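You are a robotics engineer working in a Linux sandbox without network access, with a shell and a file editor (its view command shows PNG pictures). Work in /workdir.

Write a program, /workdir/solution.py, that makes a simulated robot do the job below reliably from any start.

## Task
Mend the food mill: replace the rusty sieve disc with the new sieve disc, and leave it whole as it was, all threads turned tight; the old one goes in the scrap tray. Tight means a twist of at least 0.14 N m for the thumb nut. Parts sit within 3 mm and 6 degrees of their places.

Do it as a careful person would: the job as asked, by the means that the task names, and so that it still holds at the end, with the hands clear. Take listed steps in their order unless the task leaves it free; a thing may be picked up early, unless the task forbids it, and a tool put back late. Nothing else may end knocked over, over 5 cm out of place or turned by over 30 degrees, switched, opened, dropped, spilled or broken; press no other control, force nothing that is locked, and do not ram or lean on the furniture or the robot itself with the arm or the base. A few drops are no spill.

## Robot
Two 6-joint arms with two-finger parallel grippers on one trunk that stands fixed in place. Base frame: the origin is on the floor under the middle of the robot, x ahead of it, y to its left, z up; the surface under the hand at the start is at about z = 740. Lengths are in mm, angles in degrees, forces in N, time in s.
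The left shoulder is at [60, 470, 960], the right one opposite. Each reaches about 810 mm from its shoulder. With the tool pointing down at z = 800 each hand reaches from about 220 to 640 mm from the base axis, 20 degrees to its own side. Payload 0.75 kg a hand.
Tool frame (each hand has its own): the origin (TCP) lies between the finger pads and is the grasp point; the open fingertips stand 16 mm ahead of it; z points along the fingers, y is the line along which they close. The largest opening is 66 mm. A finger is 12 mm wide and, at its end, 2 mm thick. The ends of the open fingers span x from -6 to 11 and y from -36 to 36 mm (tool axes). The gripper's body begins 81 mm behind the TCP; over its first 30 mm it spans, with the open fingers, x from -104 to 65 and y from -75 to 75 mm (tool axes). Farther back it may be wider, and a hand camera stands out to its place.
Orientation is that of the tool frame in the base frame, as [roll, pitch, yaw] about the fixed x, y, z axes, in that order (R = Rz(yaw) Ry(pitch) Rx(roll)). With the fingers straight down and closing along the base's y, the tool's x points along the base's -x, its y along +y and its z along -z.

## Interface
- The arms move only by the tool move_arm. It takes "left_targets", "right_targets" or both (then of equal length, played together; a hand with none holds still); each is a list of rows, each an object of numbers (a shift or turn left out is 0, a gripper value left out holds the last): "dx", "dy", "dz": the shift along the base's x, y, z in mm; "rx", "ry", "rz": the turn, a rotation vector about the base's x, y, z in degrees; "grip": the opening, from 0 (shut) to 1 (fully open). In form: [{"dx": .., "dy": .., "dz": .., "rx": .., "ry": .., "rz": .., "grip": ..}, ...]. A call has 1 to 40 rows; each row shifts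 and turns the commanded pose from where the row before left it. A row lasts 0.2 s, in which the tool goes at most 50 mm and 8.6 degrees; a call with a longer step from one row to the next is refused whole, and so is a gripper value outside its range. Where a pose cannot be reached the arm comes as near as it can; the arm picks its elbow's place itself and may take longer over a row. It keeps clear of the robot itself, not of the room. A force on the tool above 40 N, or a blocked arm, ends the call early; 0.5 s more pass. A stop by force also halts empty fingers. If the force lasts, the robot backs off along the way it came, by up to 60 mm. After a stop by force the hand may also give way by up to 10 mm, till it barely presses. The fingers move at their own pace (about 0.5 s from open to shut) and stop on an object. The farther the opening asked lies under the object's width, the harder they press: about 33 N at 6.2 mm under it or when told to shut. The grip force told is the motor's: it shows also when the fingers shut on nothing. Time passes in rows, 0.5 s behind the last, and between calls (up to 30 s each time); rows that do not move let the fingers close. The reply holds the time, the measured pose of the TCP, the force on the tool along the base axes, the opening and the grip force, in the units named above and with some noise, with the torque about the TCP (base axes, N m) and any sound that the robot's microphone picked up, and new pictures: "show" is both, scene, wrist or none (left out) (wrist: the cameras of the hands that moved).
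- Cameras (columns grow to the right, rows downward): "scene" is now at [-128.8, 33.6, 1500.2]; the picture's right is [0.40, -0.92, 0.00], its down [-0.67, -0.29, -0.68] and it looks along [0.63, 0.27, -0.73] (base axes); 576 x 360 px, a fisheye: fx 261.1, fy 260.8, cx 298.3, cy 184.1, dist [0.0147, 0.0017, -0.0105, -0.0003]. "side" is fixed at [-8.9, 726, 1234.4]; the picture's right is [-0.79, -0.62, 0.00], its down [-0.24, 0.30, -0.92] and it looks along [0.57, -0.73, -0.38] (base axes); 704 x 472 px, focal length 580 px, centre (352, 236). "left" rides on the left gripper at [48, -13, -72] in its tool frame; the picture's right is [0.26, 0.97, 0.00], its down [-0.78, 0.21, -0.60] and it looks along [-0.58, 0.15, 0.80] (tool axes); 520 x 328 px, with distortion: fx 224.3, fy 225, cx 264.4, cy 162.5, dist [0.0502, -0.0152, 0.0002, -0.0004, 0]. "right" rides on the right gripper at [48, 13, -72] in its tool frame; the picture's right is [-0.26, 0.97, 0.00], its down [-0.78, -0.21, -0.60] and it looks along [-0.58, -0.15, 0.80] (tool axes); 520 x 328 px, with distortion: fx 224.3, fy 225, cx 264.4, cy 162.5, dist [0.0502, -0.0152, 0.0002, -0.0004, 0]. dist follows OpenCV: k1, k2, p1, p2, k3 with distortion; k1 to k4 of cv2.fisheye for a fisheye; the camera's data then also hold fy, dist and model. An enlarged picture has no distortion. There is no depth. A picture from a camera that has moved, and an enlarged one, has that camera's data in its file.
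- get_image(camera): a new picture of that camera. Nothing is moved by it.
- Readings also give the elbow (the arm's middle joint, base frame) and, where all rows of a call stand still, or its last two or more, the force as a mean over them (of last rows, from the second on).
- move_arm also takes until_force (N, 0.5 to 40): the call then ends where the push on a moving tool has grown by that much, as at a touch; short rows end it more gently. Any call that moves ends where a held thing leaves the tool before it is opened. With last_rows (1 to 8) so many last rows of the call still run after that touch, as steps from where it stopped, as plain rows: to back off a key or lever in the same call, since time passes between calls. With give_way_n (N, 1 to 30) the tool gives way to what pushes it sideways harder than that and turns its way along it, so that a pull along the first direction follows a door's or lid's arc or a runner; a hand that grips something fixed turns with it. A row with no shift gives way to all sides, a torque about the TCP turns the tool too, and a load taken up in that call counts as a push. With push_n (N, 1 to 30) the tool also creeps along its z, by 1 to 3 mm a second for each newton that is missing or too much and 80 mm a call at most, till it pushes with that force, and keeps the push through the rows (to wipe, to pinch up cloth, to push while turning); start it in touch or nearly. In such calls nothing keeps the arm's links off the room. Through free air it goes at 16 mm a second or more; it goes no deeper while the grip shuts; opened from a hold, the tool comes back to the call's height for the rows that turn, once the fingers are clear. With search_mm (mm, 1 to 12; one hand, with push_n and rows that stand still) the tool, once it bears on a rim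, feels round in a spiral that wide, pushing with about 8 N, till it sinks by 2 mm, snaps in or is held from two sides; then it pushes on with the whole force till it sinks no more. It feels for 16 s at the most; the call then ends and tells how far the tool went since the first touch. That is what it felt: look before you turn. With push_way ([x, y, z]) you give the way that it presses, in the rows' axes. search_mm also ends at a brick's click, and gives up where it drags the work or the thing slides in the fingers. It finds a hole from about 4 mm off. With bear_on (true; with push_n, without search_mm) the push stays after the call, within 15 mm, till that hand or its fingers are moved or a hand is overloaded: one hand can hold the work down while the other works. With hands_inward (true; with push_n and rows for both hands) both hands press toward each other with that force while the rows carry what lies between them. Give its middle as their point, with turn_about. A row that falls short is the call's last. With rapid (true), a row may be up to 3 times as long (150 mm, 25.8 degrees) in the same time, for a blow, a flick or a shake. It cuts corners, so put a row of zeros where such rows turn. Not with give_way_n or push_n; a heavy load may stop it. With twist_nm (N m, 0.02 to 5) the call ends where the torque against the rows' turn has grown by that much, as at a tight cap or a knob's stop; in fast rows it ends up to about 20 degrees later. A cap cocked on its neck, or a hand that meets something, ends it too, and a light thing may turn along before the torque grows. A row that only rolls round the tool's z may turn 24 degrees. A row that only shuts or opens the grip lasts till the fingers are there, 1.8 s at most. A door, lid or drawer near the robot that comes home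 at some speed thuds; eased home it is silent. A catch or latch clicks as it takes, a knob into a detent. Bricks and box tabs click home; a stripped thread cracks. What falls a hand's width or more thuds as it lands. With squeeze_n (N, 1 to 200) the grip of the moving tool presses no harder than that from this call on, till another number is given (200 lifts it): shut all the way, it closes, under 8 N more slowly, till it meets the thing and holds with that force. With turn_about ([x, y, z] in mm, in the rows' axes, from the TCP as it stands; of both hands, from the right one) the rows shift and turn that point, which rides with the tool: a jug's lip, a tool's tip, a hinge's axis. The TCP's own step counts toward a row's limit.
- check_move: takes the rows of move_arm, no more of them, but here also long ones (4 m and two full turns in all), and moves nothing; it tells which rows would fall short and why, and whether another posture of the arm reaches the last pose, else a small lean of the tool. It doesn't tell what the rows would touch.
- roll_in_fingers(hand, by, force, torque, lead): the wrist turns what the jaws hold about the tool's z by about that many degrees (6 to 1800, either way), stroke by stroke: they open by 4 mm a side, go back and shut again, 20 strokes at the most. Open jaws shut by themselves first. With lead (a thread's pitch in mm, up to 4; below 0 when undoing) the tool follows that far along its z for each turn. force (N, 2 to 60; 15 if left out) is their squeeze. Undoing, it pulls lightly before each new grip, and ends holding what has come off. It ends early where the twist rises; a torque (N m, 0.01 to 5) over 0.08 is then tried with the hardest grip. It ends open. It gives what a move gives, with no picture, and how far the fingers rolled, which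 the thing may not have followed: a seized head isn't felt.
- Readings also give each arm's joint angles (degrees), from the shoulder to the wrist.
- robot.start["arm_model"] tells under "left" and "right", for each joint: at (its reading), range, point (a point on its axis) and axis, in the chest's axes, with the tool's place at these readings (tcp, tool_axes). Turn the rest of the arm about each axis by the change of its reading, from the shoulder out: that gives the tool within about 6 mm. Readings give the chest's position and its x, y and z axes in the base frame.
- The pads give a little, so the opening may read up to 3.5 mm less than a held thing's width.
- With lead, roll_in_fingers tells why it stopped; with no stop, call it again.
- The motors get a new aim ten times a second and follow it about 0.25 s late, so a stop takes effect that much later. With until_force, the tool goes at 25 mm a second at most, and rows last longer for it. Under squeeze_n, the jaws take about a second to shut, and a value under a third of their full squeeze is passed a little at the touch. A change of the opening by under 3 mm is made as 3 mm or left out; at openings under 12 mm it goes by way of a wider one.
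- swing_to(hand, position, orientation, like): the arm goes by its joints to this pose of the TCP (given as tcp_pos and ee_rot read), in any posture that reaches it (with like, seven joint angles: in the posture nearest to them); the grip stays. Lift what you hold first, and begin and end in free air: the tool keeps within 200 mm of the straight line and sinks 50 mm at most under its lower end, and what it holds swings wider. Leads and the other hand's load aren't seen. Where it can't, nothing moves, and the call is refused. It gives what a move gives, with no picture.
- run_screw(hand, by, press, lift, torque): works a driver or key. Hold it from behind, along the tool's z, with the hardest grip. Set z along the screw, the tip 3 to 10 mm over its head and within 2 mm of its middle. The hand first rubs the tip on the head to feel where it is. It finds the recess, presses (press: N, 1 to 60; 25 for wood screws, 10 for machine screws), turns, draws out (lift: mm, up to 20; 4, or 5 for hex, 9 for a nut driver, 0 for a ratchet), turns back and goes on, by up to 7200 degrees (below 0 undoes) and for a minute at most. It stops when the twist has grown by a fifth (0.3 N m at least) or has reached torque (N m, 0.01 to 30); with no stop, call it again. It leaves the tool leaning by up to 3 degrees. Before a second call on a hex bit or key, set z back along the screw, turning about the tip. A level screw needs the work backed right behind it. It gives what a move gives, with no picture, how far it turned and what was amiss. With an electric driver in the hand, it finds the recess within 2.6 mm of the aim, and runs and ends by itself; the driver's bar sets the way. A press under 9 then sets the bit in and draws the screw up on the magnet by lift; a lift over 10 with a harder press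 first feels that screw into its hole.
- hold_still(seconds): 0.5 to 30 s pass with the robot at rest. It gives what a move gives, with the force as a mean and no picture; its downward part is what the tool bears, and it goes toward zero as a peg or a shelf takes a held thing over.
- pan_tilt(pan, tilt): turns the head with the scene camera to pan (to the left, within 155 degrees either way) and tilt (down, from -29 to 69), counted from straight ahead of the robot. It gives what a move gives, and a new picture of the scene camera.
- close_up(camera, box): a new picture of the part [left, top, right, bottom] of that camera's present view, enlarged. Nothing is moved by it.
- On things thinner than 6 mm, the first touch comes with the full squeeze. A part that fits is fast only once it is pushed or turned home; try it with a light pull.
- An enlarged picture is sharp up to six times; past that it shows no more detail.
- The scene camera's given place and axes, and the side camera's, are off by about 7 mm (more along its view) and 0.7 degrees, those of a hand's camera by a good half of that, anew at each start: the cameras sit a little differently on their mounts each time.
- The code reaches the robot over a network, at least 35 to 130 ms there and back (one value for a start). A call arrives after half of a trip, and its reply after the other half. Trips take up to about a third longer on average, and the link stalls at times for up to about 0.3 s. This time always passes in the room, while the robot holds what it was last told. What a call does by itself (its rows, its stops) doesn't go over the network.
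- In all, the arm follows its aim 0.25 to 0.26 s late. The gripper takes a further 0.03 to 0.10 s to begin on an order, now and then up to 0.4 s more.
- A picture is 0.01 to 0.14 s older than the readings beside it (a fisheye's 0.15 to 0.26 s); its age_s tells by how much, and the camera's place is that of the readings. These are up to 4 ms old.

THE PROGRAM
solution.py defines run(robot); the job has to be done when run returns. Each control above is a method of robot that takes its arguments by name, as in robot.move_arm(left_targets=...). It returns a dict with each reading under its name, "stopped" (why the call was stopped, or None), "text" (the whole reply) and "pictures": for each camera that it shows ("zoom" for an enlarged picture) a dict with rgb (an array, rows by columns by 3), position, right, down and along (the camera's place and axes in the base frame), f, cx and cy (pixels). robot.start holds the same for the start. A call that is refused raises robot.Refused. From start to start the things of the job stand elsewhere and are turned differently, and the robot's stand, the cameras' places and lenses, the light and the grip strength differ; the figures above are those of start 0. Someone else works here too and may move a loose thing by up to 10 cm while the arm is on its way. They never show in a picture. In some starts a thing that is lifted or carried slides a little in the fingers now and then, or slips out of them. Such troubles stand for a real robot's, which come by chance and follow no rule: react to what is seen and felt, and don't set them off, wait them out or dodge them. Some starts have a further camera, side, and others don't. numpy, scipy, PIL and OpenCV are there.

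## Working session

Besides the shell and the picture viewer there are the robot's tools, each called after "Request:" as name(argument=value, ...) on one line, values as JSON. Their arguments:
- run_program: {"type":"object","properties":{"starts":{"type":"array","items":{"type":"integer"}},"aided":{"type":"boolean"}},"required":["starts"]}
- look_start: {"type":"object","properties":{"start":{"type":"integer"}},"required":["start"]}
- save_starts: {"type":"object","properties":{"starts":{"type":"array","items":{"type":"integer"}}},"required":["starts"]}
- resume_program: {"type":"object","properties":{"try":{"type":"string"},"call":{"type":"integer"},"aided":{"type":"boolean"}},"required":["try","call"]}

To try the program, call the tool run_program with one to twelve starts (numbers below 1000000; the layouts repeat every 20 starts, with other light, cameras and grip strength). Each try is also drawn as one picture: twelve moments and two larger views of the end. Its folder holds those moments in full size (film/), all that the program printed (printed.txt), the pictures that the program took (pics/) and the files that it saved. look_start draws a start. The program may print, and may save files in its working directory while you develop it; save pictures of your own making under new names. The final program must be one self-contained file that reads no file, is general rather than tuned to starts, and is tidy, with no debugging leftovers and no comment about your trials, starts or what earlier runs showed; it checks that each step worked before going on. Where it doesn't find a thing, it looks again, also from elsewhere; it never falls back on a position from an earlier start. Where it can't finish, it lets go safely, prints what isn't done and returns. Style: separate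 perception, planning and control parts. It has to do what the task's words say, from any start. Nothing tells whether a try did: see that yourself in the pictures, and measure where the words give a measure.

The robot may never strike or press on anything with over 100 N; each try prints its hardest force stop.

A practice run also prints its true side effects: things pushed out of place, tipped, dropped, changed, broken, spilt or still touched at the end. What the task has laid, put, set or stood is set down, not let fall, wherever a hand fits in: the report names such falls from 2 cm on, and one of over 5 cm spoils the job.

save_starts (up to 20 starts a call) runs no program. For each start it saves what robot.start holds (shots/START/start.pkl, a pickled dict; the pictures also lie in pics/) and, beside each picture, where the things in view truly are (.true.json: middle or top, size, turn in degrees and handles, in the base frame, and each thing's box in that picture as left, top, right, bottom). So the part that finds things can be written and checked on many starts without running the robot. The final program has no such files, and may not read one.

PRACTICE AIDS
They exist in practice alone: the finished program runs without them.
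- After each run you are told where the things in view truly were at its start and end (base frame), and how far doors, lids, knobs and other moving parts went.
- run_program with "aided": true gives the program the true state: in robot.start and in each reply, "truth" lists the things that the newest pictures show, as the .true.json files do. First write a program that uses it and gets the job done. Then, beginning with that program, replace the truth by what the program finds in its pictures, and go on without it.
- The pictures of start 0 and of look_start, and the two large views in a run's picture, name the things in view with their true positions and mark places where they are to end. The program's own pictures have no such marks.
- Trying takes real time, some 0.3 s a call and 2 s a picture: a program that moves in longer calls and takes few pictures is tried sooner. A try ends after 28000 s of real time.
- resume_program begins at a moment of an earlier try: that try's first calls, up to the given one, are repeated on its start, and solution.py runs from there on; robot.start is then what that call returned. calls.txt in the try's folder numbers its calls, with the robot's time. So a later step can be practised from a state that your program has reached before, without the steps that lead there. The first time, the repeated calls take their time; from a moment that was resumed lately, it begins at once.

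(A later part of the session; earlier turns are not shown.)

```bash
cd /workdir; cat src/a_geom.py src/b_shape.py
```

```text
import itertools

import cv2
import numpy as np
from scipy.spatial import ConvexHull
from scipy.spatial.transform import Rotation

# =============================================================================
# Geometry. Lengths in mm, angles in degrees, poses are 4 x 4 matrices.
# =============================================================================

BENCH = 740.0                       # height of the bench top
UP = np.array([0.0, 0.0, 1.0])


class Trouble(Exception):
    """A step that could not be done."""


class Lost(Trouble):
    """A thing is not where it was last seen."""

    def __init__(self, thing):
        super().__init__(f"the {thing.name} is not where it was")
        self.thing = thing


class Dropped(Lost):
    """A part has left the fingers."""


class Stuck(Lost):
    """A part does not come off, or does not go on."""


def turn(vector):
    """Rotation matrix of a rotation vector."""
    return cv2.Rodrigues(np.radians(np.asarray(vector, float)))[0]


def turn_of(matrix):
    """Rotation vector of a rotation matrix."""
    return np.degrees(Rotation.from_matrix(matrix).as_rotvec())


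def pose(position=(0, 0, 0), rotation=None):
    result = np.eye(4)
    result[:3, 3] = position
    if rotation is not None:
        result[:3, :3] = rotation
    return result


def upright(x, y, z, yaw=0.0):
    return pose((x, y, z), turn((0, 0, yaw)))


def inverse(t):
    return pose(-t[:3, :3].T @ t[:3, 3], t[:3, :3].T)


def carry(t, points):
    """Points moved by a pose."""
    return np.asarray(points, float) @ t[:3, :3].T + t[:3, 3]


def shifted(t, shift):
    return pose(t[:3, 3] + shift, t[:3, :3])


def raised(t, height):
    return shifted(t, height * UP)


def difference(start, end):
    """Shift and rotation vector, in base axes, from one pose to another."""
    return np.r_[end[:3, 3] - start[:3, 3], turn_of(end[:3, :3] @ start[:3, :3].T)]


def displaced(t, step):
    return pose(t[:3, 3] + step[:3], turn(step[3:]) @ t[:3, :3])


def yaw_of(t):
    return np.degrees(np.arctan2(t[1, 0], t[0, 0]))


def lean_of(t):
    return np.degrees(np.arccos(np.clip(t[2, 2], -1, 1)))


def wrap(angle, period=360.0):
    return (angle + period / 2) % period - period / 2


def heading(azimuth):
    return np.array([np.cos(np.radians(azimuth)), np.sin(np.radians(azimuth)), 0.0])


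def azimuth_of(vector):
    return np.degrees(np.arctan2(vector[1], vector[0]))


def unit(vectors):
    return vectors / np.maximum(np.linalg.norm(vectors, axis=-1, keepdims=True), 1e-9)


def hand_axes(azimuth, tilt, roll=0.0):
    """Tool axes with the fingers leaning from straight down toward an azimuth.

    Without roll the hand's camera hangs on the lower side, looking that way.
    """
    return (turn((0, 0, azimuth)) @ turn((0, -tilt, 0)) @ np.diag([-1.0, 1.0, -1.0])
            @ turn((0, 0, roll)))


def picture_pose(picture):
    axes = np.array([picture["right"], picture["down"], picture["along"]], float).T
    return pose(picture["position"], Rotation.from_matrix(axes).as_matrix())


def cross_matrix(v):
    """For rows of vectors, the matrices that take the cross product with them."""
    return np.cross(v[:, None, :], -np.eye(3))


class Chain:
    """Kinematics of one arm: as the motors read it, and as calibrated."""

    JOINTS = [0, 1, 3, 4, 5, 6]
    # Calibration: joint zeros (6), base shift (3) and tilt (2), camera shift and turn (6).
    SPREAD = np.array([1.5, 1.5, 1.5, 3, 3, 3, 3, 3, 10, 1, 1, 3, 3, 3, 0.3, 0.3, 0.3])

    def __init__(self, start, side):
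        model = start["arm_model"][side]
        chest = pose(start["chest position"],
                     Rotation.from_matrix(np.array(start["chest axes"]).T).as_matrix())
        self.at = np.array(model["at"])[self.JOINTS]
        self.limits = np.array(model["range"])[self.JOINTS] + (5, -5)
        self.points = carry(chest, np.array(model["point"])[self.JOINTS])
        self.axes = unit(np.array(model["axis"])[self.JOINTS] @ chest[:3, :3].T)
        axes = Rotation.from_matrix(np.array(model["tool_axes"]).T).as_matrix()
        self.home = chest @ pose(model["tcp"], axes)
        self.shoulder = self.points[1]
        self.errors = np.zeros(len(self.SPREAD))
        self.read_mount = inverse(self.home) @ picture_pose(start["pictures"][side])
        self.camera_bias = np.zeros(3)      # of the pictures' positions against the readings

    def forward(self, q):
        """Tool pose, joint points and joint axes as the motors read them."""
        t = np.eye(4)
        points, axes = np.empty((6, 3)), np.empty((6, 3))
        for i in range(6):
            points[i] = t[:3, :3] @ self.points[i] + t[:3, 3]
            axes[i] = t[:3, :3] @ self.axes[i]
            r = turn(self.axes[i] * (q[i] - self.at[i]))
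            t = t @ pose(self.points[i] - r @ self.points[i], r)
        return t @ self.home, points, axes

    def read_pose(self, q):
        return self.forward(q)[0]

    def jacobian(self, q):
        """The read tool pose, and its shift and turn for a degree of each joint."""
        tool, points, axes = self.forward(q)
        return tool, np.vstack([np.radians(np.cross(axes, tool[:3, 3] - points)).T, axes.T])

    def fused(self, q, read):
        """Joint readings sharpened by the reading of the tool's pose."""
        tool, jacobian = self.jacobian(q)
        weight = np.array([0.1, 0.1, 0.1, 0.07, 0.07, 0.07]) ** -2
        normal = jacobian.T @ (weight[:, None] * jacobian) + np.eye(6) / 0.05 ** 2
        return q + np.linalg.solve(normal, jacobian.T @ (weight * difference(tool, read)))

    def read_joints(self, target, q):
        """Joint readings near q that go with a read tool pose, or None."""
        q = np.array(q, float)
        for _ in range(25):
            tool, jacobian = self.jacobian(q)
            error = difference(tool, target)
            if np.abs(error).max() < 2e-3:
                return q
            step = np.linalg.solve(jacobian.T @ jacobian + 1e-4 * np.eye(6), jacobian.T @ error)
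            q += step * min(1.0, 25 / np.abs(step).max())
        return None

    def base(self, errors):
        tilt = turn((errors[9], errors[10], 0))
        return pose(self.points[0] - tilt @ self.points[0] + errors[6:9], tilt)

    def true_pose(self, q, errors=None):
        errors = self.errors if errors is None else errors
        return self.base(errors) @ self.read_pose(q + errors[:6])

    def true_joints(self, target, q):
        """Joint readings near q at which the tool truly stands at the target, or None."""
        q = self.read_joints(inverse(self.base(self.errors)) @ target, q + self.errors[:6])
        return None if q is None else q - self.errors[:6]

    def mount(self, errors=None):
        """The camera's true pose in the tool frame."""
        errors = self.errors if errors is None else errors
        return self.read_mount @ pose(errors[11:14], turn(errors[14:17]))

    def true_camera(self, q, read_camera, errors=None):
        """Where the camera truly was for a picture taken at about these joint readings."""
        read_tool = shifted(read_camera, -self.camera_bias) @ inverse(self.read_mount)
        return self.true_pose(q, errors) @ inverse(self.read_pose(q)) @ read_tool @ self.mount(errors)

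    def learn_read_mount(self, views):
        """Averages how the pictures' poses sit against the readings."""
        tools = [self.read_pose(view.q) for view in views]
        terms = np.vstack([np.c_[tool[:3, :3], np.eye(3)] for tool in tools])
        gaps = np.concatenate([view.read_pose[:3, 3] - tool[:3, 3] for view, tool in zip(views, tools)])
        offsets = np.linalg.lstsq(terms, gaps, rcond=None)[0]
        axes = Rotation.from_matrix([tool[:3, :3].T @ view.read_pose[:3, :3]
                                     for view, tool in zip(views, tools)]).mean()
        self.read_mount, self.camera_bias = pose(offsets[:3], axes.as_matrix()), offsets[3:]

    def posture(self, target):
        """Elbow-up joint readings for a true tool pose, or None where it is out of reach."""
        wrist = carry(target, (0, 0, -200)) - self.shoulder
        span = np.linalg.norm(wrist)
        if not 200 < span < 604:
            return None
        bend = 2 * np.degrees(np.arccos(span / 606))
        rise = np.degrees(np.arcsin(wrist[2] / span))
        swing = self.axes[0][2] * azimuth_of(wrist)
        q = np.array([swing, 78.7 - rise - bend / 2, bend + 11.3, 0.0, 45.0, 0.0])
        tool, _, axes = self.forward(q)
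        forearm, fingers = axes[3], target[:3, 2]
        if forearm @ (tool[:3, 3] - self.shoulder) < 0:
            forearm = -forearm
        hinge = unit(np.cross(forearm, fingers))
        q[3] = np.degrees(np.arctan2(np.cross(axes[4], hinge) @ axes[3], axes[4] @ hinge))
        q[4] = np.degrees(np.arccos(np.clip(forearm @ fingers, -1, 1)))
        tool, _, axes = self.forward(q)
        q[5] = turn_of(target[:3, :3] @ tool[:3, :3].T) @ axes[5]
        return self.true_joints(target, q)

    def room(self, q):
        """Degrees left to the nearest joint limit or stretched-out posture."""
        if q is None:
            return -1.0
        return min((q - self.limits[:, 0]).min(), (self.limits[:, 1] - q).min(),
                   q[2] - 22, q[4] - 12, 100 - abs(q[3]))


# =============================================================================
# Shapes: things as sets of convex solids
# =============================================================================

RIM, SHOULDER, TIP = 92.0, 145.5, 162.8     # the bowl's rim; where the spindle's thread begins and ends
TRAY_FLOOR, PLATE = 4.0, 3.1                # how thick the tray's floor and a sieve disc are
KNOB, KNOB_WIDTH = (57, 0, 28), 21.6        # the crank's knob, in the crank's frame


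class Solid:
    """A convex body, with points along its edges. A hollow one is open at the top."""

    def __init__(self, corners, step=3.0, hollow=False):
        hull = ConvexHull(corners)
        self.corners = hull.points[hull.vertices]
        self.planes = np.unique(hull.equations.round(4), axis=0)
        self.hollow = hollow
        normals, self.samples = hull.equations[:, :3], []
        for face, (triangle, neighbours) in enumerate(zip(hull.simplices, hull.neighbors)):
            for k, other in enumerate(neighbours):
                if other > face and normals[face] @ normals[other] < 0.9999:
                    a, b = hull.points[np.delete(triangle, k)]
                    count = int(np.linalg.norm(b - a) / step) + 1
                    self.samples += [[a + (b - a) * (i + 0.5) / count, (b - a) / count,
                                      normals[face], normals[other]] for i in range(count)]

    def depth(self, points):
        """How far the points lie inside; negative outside."""
        return -(points @ self.planes[:, :3].T + self.planes[:, 3]).max(-1)

    def hides(self, eye, points, margin):
        """Whether the solid, grown by the margin, lies between the eye and each point."""
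        near = points @ self.planes[:, :3].T + self.planes[:, 3] - margin
        far = self.planes[:, :3] @ eye + self.planes[:, 3] - margin
        crossing = near / np.where(near == far, 1e-9, near - far)
        enters = np.where(near > 0, np.where(far > 0, 2.0, crossing), 0.0).max(1)
        leaves = np.where((far > 0) & (near <= 0), crossing, 1.0)
        hidden = enters < leaves.min(1)
        if self.hollow:
            hidden &= (enters > 0) | (self.planes[leaves.argmin(1), 2] < 0.99)
        return hidden


def lathe(*profile, at=(0, 0), sides=24, **options):
    """A solid of revolution from (radius, height) pairs."""
    circle = np.array([heading(a) for a in np.arange(sides) * 360 / sides])
    return Solid(np.vstack([circle * r + (*at, z) for r, z in profile]), **options)


def box(xs, ys, zs):
    return np.array([(x, y, z) for x in xs for y in ys for z in zs], float)


def lattice(low, high, spacing):
    """Points evenly spread through a box."""
    axes = [np.arange(a + (b - a) % spacing / 2, b + 1e-6, spacing) for a, b in zip(low, high)]
    return np.stack(np.meshgrid(*axes, indexing="ij"), -1).reshape(-1, 3)


def hoop(radius, height):
    return np.array([radius * heading(a) + height * UP for a in np.linspace(0, 360, int(1.6 * radius))])


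def ring(radius, height, **options):
    """A circle on a flat top, or on the foot, such as the edge of a bore."""
    return lathe((radius, height + (0.02 if height else -0.02)), (0, height), **options)


class Shape:
    """A rigid thing in its own frame.

    Its marks hide nothing, its blanks show no edges, and its lining is further points to keep clear of.
    """

    def __init__(self, *solids, marks=(), blanks=(), lining=()):
        self.solids = (*solids, *blanks)
        samples = np.array([sample for solid in (*solids, *marks) for sample in solid.samples])
        self.points, self.spans, self.normals = samples[:, 0], samples[:, 1], samples[:, 2:]
        self.sharp = (self.normals[:, 0] * self.normals[:, 1]).sum(1) < 0.6
        self.corners = np.vstack([solid.corners for solid in self.solids])
        self.skin = np.vstack([[sample[0] for solid in self.solids for sample in solid.samples], *lining])

    def layer(self, least, most, spacing=3.0):
        """Points on a lattice that lie between two depths inside; negative depths lie outside."""
        points = lattice(self.corners.min(0) + min(least, 0), self.corners.max(0) - min(least, 0), spacing)
        depths = np.max([solid.depth(points) for solid in self.solids], axis=0)
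        return points[(depths > least) & (depths < most)]

    def hides(self, eye, points, margin=-0.1):
        hidden = np.zeros(len(points), bool)
        for solid in self.solids:
            hidden[~hidden] = solid.hides(eye, points[~hidden], margin)
        return hidden

    def edges(self, eye):
        """The edge points that an eye sees: place, outward way across, way along, and length."""
        rays = unit(self.points - eye)
        facing = np.einsum("nij,nj->ni", self.normals, rays) < 0
        seen = (facing[:, 0] != facing[:, 1]) | (facing.all(1) & self.sharp)
        seen[seen] = ~self.hides(eye, self.points[seen])
        across = np.cross(self.spans[seen], rays[seen])
        across *= np.where((across * self.normals[seen].sum(1)).sum(1) < 0, -1, 1)[:, None]
        return self.points[seen], unit(across), unit(self.spans[seen]), np.linalg.norm(across, axis=1)


class Space:
    """The room that some bodies leave, over the bench."""

    def __init__(self, bodies):
        self.points = np.vstack([np.empty((0, 3))] + [carry(at, shape.skin) for shape, at in bodies])

    def room(self, bodies, most=20.0, floor=BENCH):
        """The least gap round some further bodies, as far as it matters."""
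        least = most
        for shape, at in bodies:
            least = min(least, carry(at, shape.corners)[:, 2].min() - floor)
            local = carry(inverse(at), self.points)
            local = local[((local > shape.corners.min(0) - most) & (local < shape.corners.max(0) + most)).all(1)]
            if len(local):
                least = min(least, -max(solid.depth(local).max() for solid in shape.solids))
        return least


def finger(side):
    """One finger, with its tip's inner face in the plane y = 0."""
    return Shape(Solid(np.vstack([box((-2, 9), (0, 2), (16,)), box((-27, 28), (3, 27), (-42,)),
                                  box((-20, 20), (5, 27), (-74,))]) * (1, side, 1)))


OPEN = 66.0                         # the gripper's largest opening
PAD = np.array([1.0, 0.0, 10.0])    # where the pads take a hub, in the tool frame
FINGERS = {side: finger(side) for side in (-1, 1)}
PALM = Shape(Solid(box((-21, 21), (-75, 75), (-96, -74))),
             Solid(box((-39, 28), (-26, 26), (-132, -85))),
             Solid(np.vstack([box((-118, -40), (-25, 25), (-118, -136)), box((-107,), (-25, 25), (-95,))])),
             Solid(np.vstack([box((21, 65), (-24, 24), (-80, -90)), box((55,), (-24, 24), (-69,))])),
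             lathe((42, -132), (42, -225), sides=8))


# The robot's deck, and the columns of its arms.
BODY = Shape(Solid(box((0, 165), (-620, 620), (BENCH, 840)), 10),
             lining=[lattice((0, -620, 840), (165, 620, 840), 25),
                     *[hoop(80, height)[::4] + (60, y, 0) for y in (-470, 470) for height in range(860, 1000, 20)]])


def hand_at(tool, opening):
    """The shapes and poses of a hand: both fingers, then the palm."""
    return [(shape, tool @ pose((0, side * opening / 2, 0))) for side, shape in FINGERS.items()] + [(PALM, tool)]


def inner_radius(height):
    """The radius of the bowl's inside."""
    return 83.85 - 0.536 * (RIM - height)


HANDLE = Solid(np.vstack([box((-193, -111), (-11.2, 11.2), (68, 79)), box((-190, -114), (-8.2, 8.2), (65, 82))]), 5)


def bowl_shape():
    peg = np.vstack([box((89.5, 99), (13.6, 19.5), (92, 100.2)), box((92.5, 96), (15.6, 17.5), (103.3,))])
    return Shape(lathe((4, 30), (4, SHOULDER), sides=16),
                 lathe((2.8, SHOULDER), (2.8, TIP - 0.9), (2.05, TIP), sides=16),
                 HANDLE, *[Solid(peg * (x, y, 1), 5) for x in (1, -1) for y in (1, -1)],
                 *[lathe((7.6, 0), (7.6, 7.3), at=88 * heading(a)[:2], sides=12) for a in (90, 210, 330)],
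                 marks=[ring(radius, RIM, sides=72, step=9) for radius in (83.85, 88.55)],
                 blanks=[lathe((53, 26), (88.4, RIM), sides=36, step=8, hollow=True),
                         *[Solid(box((88 * x, 102 * x), (-20, 20), (88, RIM))) for x in (1, -1)],
                         *[Solid(box((55, 91), (-3, 3), (4, 30)) @ turn((0, 0, -a)), 8) for a in (90, 210, 330)]],
                 lining=[hoop(inner_radius(height), height) for height in np.arange(RIM, 33, -4)])


def tray_shape():
    def square(half, corner, *heights):
        return np.vstack([box((-half, half), (corner - half, half - corner), heights),
                          box((corner - half, half - corner), (-half, half), heights)])
    return Shape(Solid(np.vstack([square(73, 8, 0), square(75, 8, 25)]), 6, hollow=True),
                 marks=[Solid(square(71, 6, 25, 25.02), 6)])


def leaflet_shape():
    def stand(xs):
        return np.vstack([box(xs, (-96, 96), (0,)), box(xs, (58,), (265,))])
    return Shape(Solid(stand((-210, 210)), 10), blanks=[Solid(stand((x, x + 20)), 10) for x in range(-190, 190, 40)])


def disc_shape():
    return Shape(lathe((53.1, 0), (53.1, PLATE), sides=48, step=8), lathe((10.1, PLATE), (10.1, 26.3)),
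                 marks=[ring(5, 26.3)], lining=[hoop(radius, PLATE) for radius in range(14, 54, 4)])


FACE = np.vstack([hoop(radius, PLATE / 2) for radius in (22, 30, 38, 45)])      # points on a disc's sieve


def paddle_shape():
    blade = np.vstack([box((12.6, 51), (-2, 2), (0.5, 10.1)), box((12.6, 26.5), (-2, 2), (29.2,))])
    return Shape(lathe((9.1, 22.7), (9.1, 87.7)), *[Solid(blade @ turn((0, 0, a))) for a in (0, 120, 240)],
                 marks=[ring(5.1, 87.7)])


def bridge_shape():
    return Shape(lathe((15.95, 0), (15.95, 21.9)),
                 *[Solid(box((14.5 * x, 100.6 * x), (-12.75, 12.75), (0.5, 6)), 5) for x in (1, -1)],
                 marks=[ring(10, 21.9)])


def crank_shape():
    return Shape(lathe((11.8, 0), (11.8, 20.5)), Solid(box((10, 65.5), (-6.6, 6.6), (0.6, 5.1))),
                 lathe((6.5, 5.1), (10.8, 17.2), (10.8, 34), (9.6, 36.8), (7.5, 38), at=KNOB[:2]),
                 marks=[ring(4.8, 20.5), ring(4.8, 0)])


def nut_shape():
    return Shape(lathe((14.95, 5.6), (14.95, 15.7)), lathe((7.6, 0), (8.8, 1.2), (8.8, 5.6)),
                 marks=[ring(3.7, 15.7), ring(3.7, 0)])


class Thing:
    """Something of the job: what it is like, and where it was last seen.

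    Its frame lies on its axis at its foot. It looks the same after a turn by its period (0: any
    turn). A part of the mill has a seat (the height of its foot in the mill), and a hub of some
    width that the pads take at the height of its grip; a fallen one may also be taken at its other
    holds. Its bore begins at some height, and has to get past the steps of the spindle.
    """

    def __init__(self, name, shape, colour, period, seat=0, grip=0, width=0, holds=(), bore=0, rest=0,
                 passes=(TIP, SHOULDER)):
        self.name, self.shape, self.colour, self.period = name, shape, colour, period
        self.seat, self.grip, self.width, self.bore, self.rest = seat, grip, width, bore, rest
        self.gates = [height - seat - bore for height in passes]
        self.height = shape.corners[:, 2].max()
        self.radius = np.linalg.norm(shape.corners[:, :2], axis=1).max()
        self.holds = [(0, 0, grip), *holds]
        self.middle = shape.corners.mean(0)
        self.core = shape.layer(0.5, np.inf, 2.0) if seat else None
        self.pose = None
        self.missing = False                # it has to be looked for
        self.in_mill = False                # it is on the spindle
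        self.astray = False                 # it lies loose in, on or against the bowl
        self.yaw_in_mill = 0.0
        self.mishaps = 0

    @property
    def placed(self):
        return self.shape, self.pose

    @property
    def outline(self):
        return carry(self.pose, self.shape.corners)
```

```bash
cd /workdir; cat src/c_view.py; sed -n 1,300p src/d_fit.py
```

```text
# =============================================================================
# Perception: pictures and the calibration of the arms on the bench's grain
# =============================================================================

class View:
    """A picture with its lens and its pose (x right, y down, z along)."""

    def __init__(self, picture):
        self.rgb = np.asarray(picture["rgb"])
        self.height, self.width = self.rgb.shape[:2]
        self.focal = np.array([picture["f"], picture.get("fy", picture["f"])], float)
        self.centre = np.array([picture["cx"], picture["cy"]], float) - 0.5
        self.model = picture.get("model")
        self.dist = np.asarray(picture.get("dist", np.zeros(5)), float)
        self.pose = self.read_pose = picture_pose(picture)
        self.side = self.q = self.tensor = self.masks = None
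        self.hands = []             # the bodies of the robot that may hide something

    @property
    def eye(self):
        return self.pose[:3, 3]

    def project(self, points):
        """Pixels of points; those far off the line of sight land outside the picture."""
        local = carry(inverse(self.pose), points)
        depth = local[..., 2]
        ahead = depth > 0.4 * np.linalg.norm(local, axis=-1)
        flat = local[..., :2] / np.where(ahead, depth, 1.0)[..., None]
        r2 = (flat ** 2).sum(-1)
        k = self.dist
        if self.model == "fisheye":
            r = np.sqrt(r2) + 1e-9
            a = np.arctan(r)
            gain = a * (1 + k[0] * a ** 2 + k[1] * a ** 4 + k[2] * a ** 6 + k[3] * a ** 8) / r
            flat = flat * gain[..., None]
        elif k.any():
            x, y = flat[..., 0], flat[..., 1]
            gain = 1 + k[0] * r2 + k[1] * r2 ** 2 + k[4] * r2 ** 3
            flat = np.stack([x * gain + 2 * k[2] * x * y + k[3] * (r2 + 2 * x * x),
                             y * gain + 2 * k[3] * x * y + k[2] * (r2 + 2 * y * y)], -1)
        return np.where(ahead[..., None], flat * self.focal + self.centre, -1e4)

    def inside(self, pixels, margin=0):
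        return ((pixels >= margin) & (pixels <= np.array([self.width, self.height]) - 1 - margin)).all(-1)

    def scale(self, points):
        """Pixels per mm at these points."""
        return self.focal[0] / np.maximum((points - self.eye) @ self.pose[:3, 2], 1.0)


def sample(image, pixels, smooth=True):
    """The image's values at an array of pixels with two leading axes."""
    pixels = pixels.astype(np.float32)
    return cv2.remap(image, pixels[..., 0], pixels[..., 1],
                     cv2.INTER_LINEAR if smooth else cv2.INTER_NEAREST)


def colour_mask(view, colour):
    """The pixels that show bare wood, or that could show a thing of this colour."""
    if view.masks is None:
        levels = np.log(cv2.GaussianBlur(view.rgb, (0, 0), 0.8).astype(np.float32) + 4)
        redness, yellowness = levels[..., 0] - levels[..., 1], levels[..., 1] - levels[..., 2]
        dark = levels.max(2) < np.log(50)
        wood = (yellowness > 0.25) & (yellowness > 0.9 * redness) & (redness > 0.05) & ~dark
        view.masks = {"wood": wood, "any": ~wood, "steel": ~wood & (redness < 0.4) & ~dark, "red": redness > 0.85,
                      "rust": ~wood & (redness > 0.2), "black": ~wood & (levels.max(2) < np.log(120))}
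    return view.masks[colour]


def tint(view, colour):
    """For each pixel, from -1 to 1, how much it looks like a part of this colour against the bowl's inside."""
    red, green, blue = cv2.GaussianBlur(view.rgb, (0, 0), 1.3).astype(np.float32).transpose(2, 0, 1) + 4
    if colour == "red":
        return np.clip((red - green - np.abs(green - blue) - 45) / 30, -1, 1)
    if colour == "black":
        return np.clip(3 * np.log(55 / np.maximum(red, 2 * red - blue)), -1, 1)
    return np.clip(4 * np.log(blue / 110), -1, 1)


class Grain:
    """The bench's grain in one view, laid flat on a grid."""

    STEP = 1.5
    XS, YS = np.arange(180, 800, STEP), np.arange(-720, 720, STEP)
    GRID = np.stack([*np.meshgrid(XS, YS), np.full((len(YS), len(XS)), BENCH)], -1)
    HALF = 16

    def __init__(self, view):
        self.pose = view.pose
        wood = cv2.morphologyEx(colour_mask(view, "wood").astype(np.uint8), cv2.MORPH_CLOSE, np.ones((3, 3)))
        wood = cv2.erode(wood, np.ones((7, 7), np.uint8), borderValue=0)
        pixels = view.project(self.GRID)
        slant = np.linalg.norm(self.GRID - view.eye, axis=-1) / (view.eye[2] - BENCH)
        pixels[np.sqrt(slant) / view.scale(self.GRID) > 3.0] = -99
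        self.mask = sample(wood, pixels, smooth=False).astype(np.float32)
        grey = sample(np.log(view.rgb.astype(np.float32).mean(2) + 10), pixels) * self.mask
        fine, coarse = (cv2.GaussianBlur(grey, (0, 0), s) / (cv2.GaussianBlur(self.mask, (0, 0), s) + 1e-6)
                        for s in (0.9, 4))
        self.detail = (fine - coarse) * self.mask
        self.whole = cv2.blur(self.mask, (2 * self.HALF + 1,) * 2) > 0.97

    def matches(self, other, reach):
        """Patches seen in both: their rays in either camera and a 2 x 2 weight."""
        half, rim, rows = self.HALF, self.HALF + reach, []
        both = (self.whole & other.whole)[rim:-rim:22, rim:-rim:22]
        for i, j in np.argwhere(both) * 22 + rim:
            score = cv2.matchTemplate(other.detail[i - rim:i + rim + 1, j - rim:j + rim + 1],
                                      self.detail[i - half:i + half + 1, j - half:j + half + 1],
                                      cv2.TM_CCOEFF_NORMED)
            _, peak, _, (x, y) = cv2.minMaxLoc(score)
            if peak < 0.6 or min(x, y) < 1 or max(x, y) > 2 * reach - 1:
                continue
            n = score[y - 1:y + 2, x - 1:x + 2]
            skew = (n[0, 2] + n[2, 0] - n[2, 2] - n[0, 0]) / 4
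            bend = np.array([[2 * peak - n[1, 2] - n[1, 0], skew], [skew, 2 * peak - n[2, 1] - n[0, 1]]])
            sharpness, ways = np.linalg.eigh(bend)
            if sharpness[0] < 0.005:
                continue
            fine = np.linalg.solve(bend, [(n[1, 2] - n[1, 0]) / 2, (n[2, 1] - n[0, 1]) / 2])
            if np.abs(fine).max() < 1.2:
                shift = np.r_[(np.array([x, y]) - reach + fine) * self.STEP, 0]
                rows.append(np.r_[self.GRID[i, j], self.GRID[i, j] + shift,
                                  (ways * np.sqrt(sharpness / 0.2)).T.ravel()])
        if len(rows) < 8:
            return np.empty((0, 10))
        rows = np.array(rows)
        _, agree = cv2.findHomography(rows[:, 0:2].copy(), rows[:, 3:5].copy(), cv2.RANSAC, 2.0)
        if agree is None or agree.sum() < 8:
            return np.empty((0, 10))
        rows = rows[agree[:, 0] > 0]
        return np.c_[carry(inverse(self.pose), rows[:, 0:3]), carry(inverse(other.pose), rows[:, 3:6]),
                     rows[:, 6:]]


def match_views(views, *reaches):
    """Grain matches of each view with those that overlap it most, led by both views' indices.

    The first reach is for views of the same arm, the second for those of different arms.
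    """
    grains = [Grain(view) for view in views]
    cover = np.array([grain.whole[::8, ::8].ravel() for grain in grains], np.float32)
    overlap = cover @ cover.T
    np.fill_diagonal(overlap, 0)
    sides = np.array([view.side for view in views])
    pairs = set()
    for i, view in enumerate(views):
        for group, count in ((sides == view.side, 6), (sides != view.side, 2)):
            best = np.argsort(-overlap[i] * group)[:count]
            pairs |= {(min(i, j), max(i, j)) for j in best if group[j] and overlap[i, j] > 40}
    found = [((i, j), grains[i].matches(grains[j], reaches[int(sides[i] != sides[j])])) for i, j in sorted(pairs)]
    return np.vstack([np.empty((0, 12))] + [np.c_[np.tile(pair, (len(m), 1)), m] for pair, m in found])


def grain_equations(matches, cameras, scale):
    """Normal equations of the grain matches for a shift and turn of each camera, and the gaps."""
    spots, slopes, heights = [], [], 0
    index = matches[:, :2].astype(int)
    for column, rays in ((0, matches[:, 2:5]), (1, matches[:, 5:8])):
        t = cameras[index[:, column]]
        rays = np.einsum("nij,nj->ni", t[:, :3, :3], rays)
        height = t[:, 2, 3] - BENCH
        rays *= (-height / rays[:, 2])[:, None]
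        flatten = np.concatenate([np.tile(np.eye(2), (len(rays), 1, 1)),
                                  -rays[:, :2, None] / rays[:, 2:, None]], 2)
        spots.append(t[:, :2, 3] + rays[:, :2])
        slopes.append(np.concatenate([flatten, -np.radians(flatten @ cross_matrix(rays))], 2))
        heights = heights + height
    weights = matches[:, 8:].reshape(-1, 2, 2) * (600 / heights)[:, None, None]
    gaps = np.einsum("nij,nj->ni", weights, spots[0] - spots[1])
    slopes = weights @ np.concatenate([slopes[0], -slopes[1]], 2)
    trust = 0.3 / (scale ** 2 + (gaps ** 2).sum(1))
    normal, pull = np.zeros((6 * len(cameras),) * 2), np.zeros(6 * len(cameras))
    for pair in np.unique(index, axis=0):
        rows = (index == pair).all(1)
        columns = (6 * pair[:, None] + np.arange(6)).ravel()
        normal[np.ix_(columns, columns)] += np.einsum("n,nij,nik->jk", trust[rows], slopes[rows], slopes[rows])
        pull[columns] += np.einsum("n,nij,ni->j", trust[rows], slopes[rows], gaps[rows])
    return normal, pull, gaps


def calibrate(chains, views):
    """Fits both arms' errors so that all hand pictures agree about the bench's grain.

    Gives the typical disagreement that is left, in mm.
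    """
    sides = list(chains)
    for side in sides:
        chains[side].learn_read_mount([view for view in views if view.side == side])
    spread = np.tile(Chain.SPREAD, (2, 1))
    spread[0, [0, 6, 7]] = 1e-3         # the first arm fixes where the frame lies on the bench
    count = spread.size
    spread = np.r_[spread.ravel(), np.tile([0.15, 0.15, 0.15, 0.04, 0.04, 0.04], len(views))]

    def cameras(x):
        errors = dict(zip(sides, x[:count].reshape(2, -1)))
        return np.array([displaced(chains[v.side].true_camera(v.q, v.read_pose, errors[v.side]), noise)
                         for v, noise in zip(views, x[count:].reshape(-1, 6))])

    x = np.r_[np.concatenate([chains[side].errors for side in sides]), np.zeros(6 * len(views))]
    for *reaches, scale in ((28, 28, 3.0), (12, 50, 2.0), (6, 12, 1.0), (4, 4, 0.4)):
        for view, camera in zip(views, cameras(x)):
            view.pose = camera
        matches = match_views(views, *reaches)
        if len(matches) < 200:
            return np.inf
        here = cameras(x)
        effects = [np.concatenate([difference(*pair) for pair in zip(here, cameras(x + 0.01 * e))]) / 0.01
                   for e in np.eye(len(x))[:count]]
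        effects = np.c_[np.array(effects).T, np.eye(6 * len(views))]
        for _ in range(5):
            normal, pull, gaps = grain_equations(matches, cameras(x), scale)
            x = x - np.linalg.solve(effects.T @ normal @ effects + np.diag(spread ** -2),
                                    effects.T @ pull + x / spread ** 2)
    for side, errors in zip(sides, x[:count].reshape(2, -1)):
        chains[side].errors = errors
    x[count:] = 0
    for view, camera in zip(views, cameras(x)):
        view.pose = camera
    shared = sum(views[i].side != views[j].side for i, j in matches[:, :2].astype(int))
    return np.median(np.abs(grain_equations(matches, cameras(x), scale)[2])) if shared > 20 else np.inf


# =============================================================================
# Perception: fitting shapes to the edges in pictures
# =============================================================================

def freedom(shift, yaw=0.0, height=0.0, lean=0.0):
    """The steps (rows of shift and turn) by which a thing may lie off a guess."""
    steps = np.diag([shift, shift, height, lean, lean, yaw]).astype(float)
    return steps[steps.any(1)]


def play(part, at, shifts, turns, pivot):
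    """Steps made of some shifts, and of turns about a point; a round part shows no turn about its axis."""
    turns = np.vstack([turns, 0.8 * np.linalg.norm(turns[0]) * at[:3, 2]]) if part.period else np.array(turns)
    return np.vstack([np.c_[shifts, np.zeros((3, 3))], np.c_[np.radians(np.cross(turns, at[:3, 3] - pivot)), turns]])


def slips(part, tool):
    """The steps by which a part may have slid between the pads."""
    x, y, z = tool[:3, :3].T
    return play(part, part.pose, [6 * x, y, 6 * z], [12 * y, 2 * np.cross(y, part.pose[:3, 2])], carry(tool, PAD))


def wobble(part, at, shift, angle):
    """The steps by which a fallen part may lie off a guess."""
    return play(part, at, shift * np.eye(3), angle * at[:3, :2].T, carry(at, part.middle))


def edge_tensor(view):
    """For each pixel, the products of the colour gradients: xx, xy and yy."""
    if view.tensor is None:
        levels = cv2.GaussianBlur(np.log(view.rgb.astype(np.float32) + 20), (0, 0), 0.9)
        levels -= 0.4 * levels.mean(2, keepdims=True)
        x, y = (cv2.Sobel(levels, cv2.CV_32F, *order) / 8 for order in ((1, 0), (0, 1)))
        view.tensor = np.dstack([(x * x).sum(2), (x * y).sum(2), (y * y).sum(2)])
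    return view.tensor


def in_sight(view, points, others):
    """Which of these points a view shows, past some shapes at their poses and past the hands."""
    seen = view.inside(view.project(points), 2)
    covers = [(other, place, -0.1) for other, place in others] + [(*body, 0.5) for body in view.hands]
    for other, place, margin in covers:
        back = inverse(place)
        seen[seen] = ~other.hides(carry(back, view.eye), carry(back, points[seen]), margin)
    return seen


def seen_edges(shape, at, view, others):
    """The shape's edge points that a view shows, as Shape.edges gives them, in base axes."""
    points, across, along, lengths = shape.edges(carry(inverse(at), view.eye))
    points, across, along = carry(at, points), across @ at[:3, :3].T, along @ at[:3, :3].T
    seen = in_sight(view, points, others) & (lengths > 0.1)
    return points[seen], across[seen], along[seen], lengths[seen]


def edge_peaks(view, points, across, along, reach, count):
    """The strongest edges of a picture that run like the model's: their offsets in mm, and strengths."""
    pixels = view.project(points)
    stride, tangent = (10 * (view.project(points + 0.1 * way) - pixels) for way in (across, along))
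    tangent = unit(tangent)
    step = 0.7 / np.median(np.linalg.norm(stride, axis=1))
    offsets = np.arange(-int(reach / step) - 3, int(reach / step) + 4) * step
    lines = pixels[:, None] + offsets[:, None] * stride[:, None]
    xx, xy, yy = sum(sample(edge_tensor(view), lines + k * tangent[:, None])
                     for k in (-1.5, 0, 1.5)).transpose(2, 0, 1) / 3
    tx, ty = tangent[:, :1], tangent[:, 1:]
    askew = np.maximum(xx * tx * tx + 2 * xy * tx * ty + yy * ty * ty, 0)
    level = np.sqrt(np.maximum(xx + yy - askew, 0))
    before, here, after = level[:, :-2], level[:, 1:-1], level[:, 2:]
    clear = np.maximum(level - 1.3 * np.sqrt(askew), 0)[:, 1:-1] * ((here > before) & (here >= after))
    best = np.argsort(-clear, 1)[:, :count]
    places = offsets[1:-1] + step * 0.5 * (after - before) / np.maximum(2 * here - before - after, 1e-9)
    places, clear = (np.take_along_axis(values, best, 1) for values in (places, clear))
    places, clear = (np.pad(values, ((0, 0), (0, count - best.shape[1]))) for values in (places, clear))
    return np.where(clear > 0, places, 0), clear / (clear + 0.025)


class Match:
    """A shape's edges at one pose, with the pictures' edges near each."""

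    def __init__(self, shape, at, views, steps, others, reach=None):
        slopes, blur, weights, offsets, strengths = ([] for _ in range(5))
        for view in views:
            points, across, along, lengths = seen_edges(shape, at, view, others)
            if len(points) < 5:
                continue
            slopes.append(np.c_[across, np.radians(np.cross(points - at[:3, 3], across))] @ steps.T)
            far = reach or np.percentile(np.linalg.norm(slopes[-1], axis=1), 90) + 1
            blur.append(np.hypot(0.35, 0.6 / view.scale(points)))
            weights.append(lengths / blur[-1] ** 2)
            found = edge_peaks(view, points, across, along, far, 4 if reach else 12)
            offsets.append(found[0])
            strengths.append(found[1])
        self.empty = not slopes
        if slopes:
            self.slopes, self.blur, self.weights, self.offsets, self.strengths = (
                np.concatenate(values) for values in (slopes, blur, weights, offsets, strengths))
            self.weights *= 24 / (self.weights @ self.blur ** 2)

    def nearness(self, moves, blur):
        """How well each peak lies on its model edge after these moves, and the gaps."""
        gaps = self.offsets - moves[..., None]
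        return self.strengths * np.exp(-0.5 * (gaps / blur[:, None]) ** 2), gaps

    def support(self, amounts):
        """The share of the edges that the pictures confirm."""
        return self.nearness(amounts @ self.slopes.T, self.blur)[0].max(-1) @ self.weights / self.weights.sum()

    def improve(self, amounts, blur, taken=0.0):
        """One step toward the peaks, for rows of amounts of the free steps beyond those taken."""
        nearness, gaps = self.nearness(amounts @ self.slopes.T, np.hypot(self.blur, blur))
        nearness *= self.strengths
        gaps = (nearness ** 2 * gaps).sum(-1) / ((nearness ** 2).sum(-1) + 1e-12)
        weighed = (nearness.max(-1) * self.weights)[..., None] * self.slopes
        normal = weighed.transpose(0, 2, 1) @ self.slopes + 2 * np.eye(self.slopes.shape[1])
        pull = (weighed * gaps[..., None]).sum(1) - 2 * (amounts + taken)
        return amounts + np.linalg.solve(normal, pull[..., None])[..., 0]

    def guesses(self, count):
        """The most promising amounts of the free steps, from a search over all their range."""
        sizes = np.sqrt(self.weights @ self.slopes ** 2 / self.weights.sum())
        blur = 0.4
        while np.prod(2 * np.round(sizes / blur / 1.5) + 1) > 12000:
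            blur *= 1.15
        ranges = [np.linspace(-1, 1, 2 * n + 1) * min(n, 1) for n in np.round(sizes / blur / 1.5).astype(int)]
        grid = np.stack(np.meshgrid(*ranges), -1).reshape(-1, len(sizes))
        half = int(np.abs(self.offsets).max() / blur * 2) + 4
        table = self.nearness(np.arange(-half, half + 1)[:, None] * blur / 2, np.hypot(self.blur, blur))[0].max(-1)
        table = (table - table.mean(0)).astype(np.float32)
        columns = np.arange(len(self.weights))
        scores = np.concatenate([
            table[np.clip(np.rint(part @ self.slopes.T * (2 / blur)).astype(int) + half, 0, 2 * half), columns]
            @ self.weights for part in np.array_split(grid, len(grid) // 500 + 1)])
        found = grid[np.argsort(-scores)[:40]]
        for share in (1, 1, 0.5, 0.5, 0, 0, 0):
            found = self.improve(found, share * blur)
        chosen = []
        for amounts in found[np.argsort(-self.support(found))]:
            if all(np.linalg.norm((amounts - other) * sizes) > 1.0 for other in chosen):
                chosen.append(amounts)
        return chosen[:count]


def fit(shape, guess, views, steps, others=(), tries=2):
    """The pose near a guess at which a shape fits the pictures best, and its support."""
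    match = Match(shape, guess, views, steps, others)
    best = guess, 0.0
    for taken in [] if match.empty else match.guesses(tries):
        at, support = displaced(guess, taken @ steps), 0.0
        for blur in (0.5, 0.0):
            near = Match(shape, at, views, steps, others, reach=2.5)
            if near.empty:
                break
            amounts = np.zeros((1, len(steps)))
            for _ in range(6):
                amounts = near.improve(amounts, blur, taken)
            taken = taken + amounts[0]
            at, support = displaced(at, amounts[0] @ steps), near.support(amounts)[0]
        if support > best[1]:
            best = at, support
    return best


def scan(thing, view, rests, spots, spacing, count):
    """The poses, of all rests at all spots, at which a thing's outline best frames its colour."""
    blur = 0.4 * spacing * view.scale(spots.mean(0))
    tinted, filled = (cv2.GaussianBlur(colour_mask(view, colour).astype(np.float32), (0, 0), blur)
                      for colour in (thing.colour, "any"))
    mask = (tinted + filled) / 2
    tiles = np.unique(spots[:, :2] // 160, axis=0, return_inverse=True)[1].ravel()
    found = []
    for tile in (spots[tiles == index] for index in range(tiles.max() + 1)):
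        middle = tile.mean(0)
        for rest in rests:
            core = carry(rest, (0, 0, 0.45 * thing.height)) + tile[None]
            likely = tile[sample(tinted, view.project(core))[0] > 0.15]
            if not len(likely):
                continue
            at = shifted(rest, middle)
            eye = carry(inverse(at), view.eye)
            points, across, _, lengths = thing.shape.edges(eye)
            outer = ~thing.shape.hides(eye, eye + 2 * (points + 0.7 * spacing * across - eye))
            sums = np.cumsum(lengths * outer)
            picks = np.searchsorted(sums, (np.arange(48) + 0.5) / 48 * sums[-1])
            inside, outside = (
                sample(mask, view.project(carry(at, points[picks] + way * spacing * across[picks])
                                          + (likely - middle)[:, None])).mean(1) for way in (-0.7, 0.7))
            found.append(((inside - outside).max(), shifted(rest, likely[(inside - outside).argmax()])))
    found.sort(key=lambda entry: -entry[0])
    chosen = []
    for score, at in found:
        if score > max(0.15, 0.5 * found[0][0]) and len(chosen) < count and not any(
                alike(thing, at, other, 3 * spacing, 20) for other in chosen):
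            chosen.append(at)
    return chosen


def random_search(part, score, turns, places, count):
    """Distinct poses of a part that score best, climbed to from random turns and places of its middle."""
    random = np.random.default_rng(0)
    scores = np.concatenate([score(turns[i:i + 10000], places[i:i + 10000]) for i in range(0, len(turns), 10000)])
    keep = np.argsort(-scores)[:600]
    turns, places, scores = turns[keep], places[keep], scores[keep]
    for size in np.geomspace(1, 0.2, 50):
        new_turns = Rotation.from_rotvec(random.normal(0, 0.25 * size, places.shape)).as_matrix() @ turns
        new_places = places + random.normal(0, 4 * size, places.shape)
        new_scores = score(new_turns, new_places)
        better = new_scores > scores
        turns[better], places[better], scores[better] = new_turns[better], new_places[better], new_scores[better]
    chosen = []
    for i in np.argsort(-scores):
        at = pose(places[i], turns[i]) @ pose(-part.middle)
        if len(chosen) < count and not any(alike(part, at, other, 8, 20) for other in chosen):
            chosen.append(at)
    return chosen


class Cloud:
    """The space in and over the bowl, and how much each cell of it shows a colour from all sides."""

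    SPACING, LOW, HIGH, EMPTY = 3.0, np.array([-120, -120, 30]), np.array([120, 120, 171]), -0.6

    def __init__(self, colour, views, bowl, others):
        self.bowl, self.cells = bowl, lattice(self.LOW, self.HIGH, self.SPACING)
        self.size = ((self.HIGH - self.LOW) / self.SPACING).astype(int) + 1
        points, heights = carry(bowl, self.cells), self.cells[:, 2]
        tints = np.array([sample(tint(view, colour), view.project(points).reshape(self.size[0], -1, 2)).ravel()
                          for view in views])
        free = np.linalg.norm(self.cells[:, :2], axis=1) < np.where(heights > RIM, 115, inner_radius(heights))
        likely = free & ((tints > 0).sum(0) >= 2)
        seen = np.array([in_sight(view, points[likely], others) for view in views])
        votes = np.minimum(tints, 1.5 * tints)[:, likely] * seen
        self.evidence = np.full(len(points), self.EMPTY)
        self.evidence[likely] = np.maximum(votes.sum(0) / (seen.sum(0) + 1), self.EMPTY)

    def poses(self, part, count):
        """Poses at which a part fills the coloured space, best first."""
        chance, random = np.maximum(self.evidence, 0) ** 2, np.random.default_rng(0)
        if np.count_nonzero(chance) < 20:
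            return []
        core, shell = (random.choice(points, 100) - part.middle for points in (part.core, part.shape.layer(-5, -2.5)))

        def score(turns, places):
            points = np.vstack([core, shell]) @ turns.transpose(0, 2, 1) + places[:, None]
            cells = np.clip(np.rint((points - self.LOW) / self.SPACING).astype(int), 0, self.size - 1)
            values = self.evidence.reshape(self.size)[tuple(cells.transpose(2, 0, 1))]
            return values[:, :100].mean(1) - 0.4 * values[:, 100:].mean(1)

        turns = Rotation.from_quat(random.normal(size=(20000, 4))).as_matrix()
        places = (random.choice(self.cells, len(turns), p=chance / chance.sum())
                  - np.einsum("nij,nj->ni", turns, random.choice(core, len(turns))))
        return [self.bowl @ at for at in random_search(part, score, turns, places, count)]


def edge_flow(view, bowl):
    """The edges of a picture, but for the bowl's circles, spread out: their direction as a doubled angle."""
    xx, xy, yy = cv2.GaussianBlur(edge_tensor(view), (0, 0), 1.5).transpose(2, 0, 1)
    flow = np.dstack([xx - yy, 2 * xy]) / (xx + yy + 0.0004)[..., None]
    for circle in (carry(bowl, hoop(48, 33)), carry(bowl, hoop(86, RIM))):
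        cv2.polylines(flow, [view.project(circle).astype(np.int32)], True, (0, 0), int(16 * view.scale(circle).mean()))
    return sum(cv2.GaussianBlur(flow, (0, 0), blur) for blur in (1, 4)) / 2


def disc_poses(disc, views, bowl, count):
    """Poses in and round the bowl at which a disc's rim lies on edges and frames no wood, either way up."""
    rim, face = hoop(disc.radius, PLATE / 2)[:-1:3] - disc.middle, FACE[::12] - disc.middle
    maps = [(view, edge_flow(view, bowl), colour_mask(view, "wood").astype(np.float32)) for view in views]

    def score(turns, places):
        rims, faces = (points @ turns.transpose(0, 2, 1) + places[:, None] for points in (rim, face))
        total = 0.0
        for view, flow, wood in maps:
            pixels = view.project(rims)
            x, y = unit(np.roll(pixels, 1, 1) - np.roll(pixels, -1, 1)).transpose(2, 0, 1)
            along = np.maximum((sample(flow, pixels) * np.dstack([y * y - x * x, -2 * x * y])).sum(2), 0)
            facing = np.abs((unit(view.eye - places) * turns[:, :, 2]).sum(1))
            total += (0.7 + 0.3 * facing) * along.mean(1) - 0.6 * sample(wood, view.project(faces)).mean(1)
        return total

    random = np.random.default_rng(0)
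    turns = Rotation.from_quat(random.normal(size=(80000, 4))).as_matrix()
    places = carry(bowl, random.uniform((-135, -135, 35), (135, 135, 110), (len(turns), 3)))
    flip = pose(PLATE * UP, turn((180, 0, 0)))
    return [at @ way for at in random_search(disc, score, turns, places, count) for way in (np.eye(4), flip)]


def faces_shown(at, views, others):
    """From 0 to 1, how well some close views show a disc at a pose: holes in its top, and a plain underside."""
    points, agreed, shown = carry(at, FACE), 0.0, 0.05
    for view in views:
        window = np.ones((2 * int(2 * view.scale(at[:3, 3])) + 3,) * 2)
        red = cv2.GaussianBlur(np.log(view.rgb[..., 0].astype(np.float32) + 20), (0, 0), 0.6)
        holes = cv2.dilate(cv2.morphologyEx(red, cv2.MORPH_BLACKHAT, window), window) > 0.17
        facing = unit(view.eye - at[:3, 3]) @ at[:3, 2]
        agrees = ((holes == (facing > 0)) & colour_mask(view, "any")).astype(np.uint8)
        weights = abs(facing) * in_sight(view, points, others)
        agreed += (sample(agrees, view.project(points)[None], False)[0] * weights).mean()
        shown += weights.mean()
```

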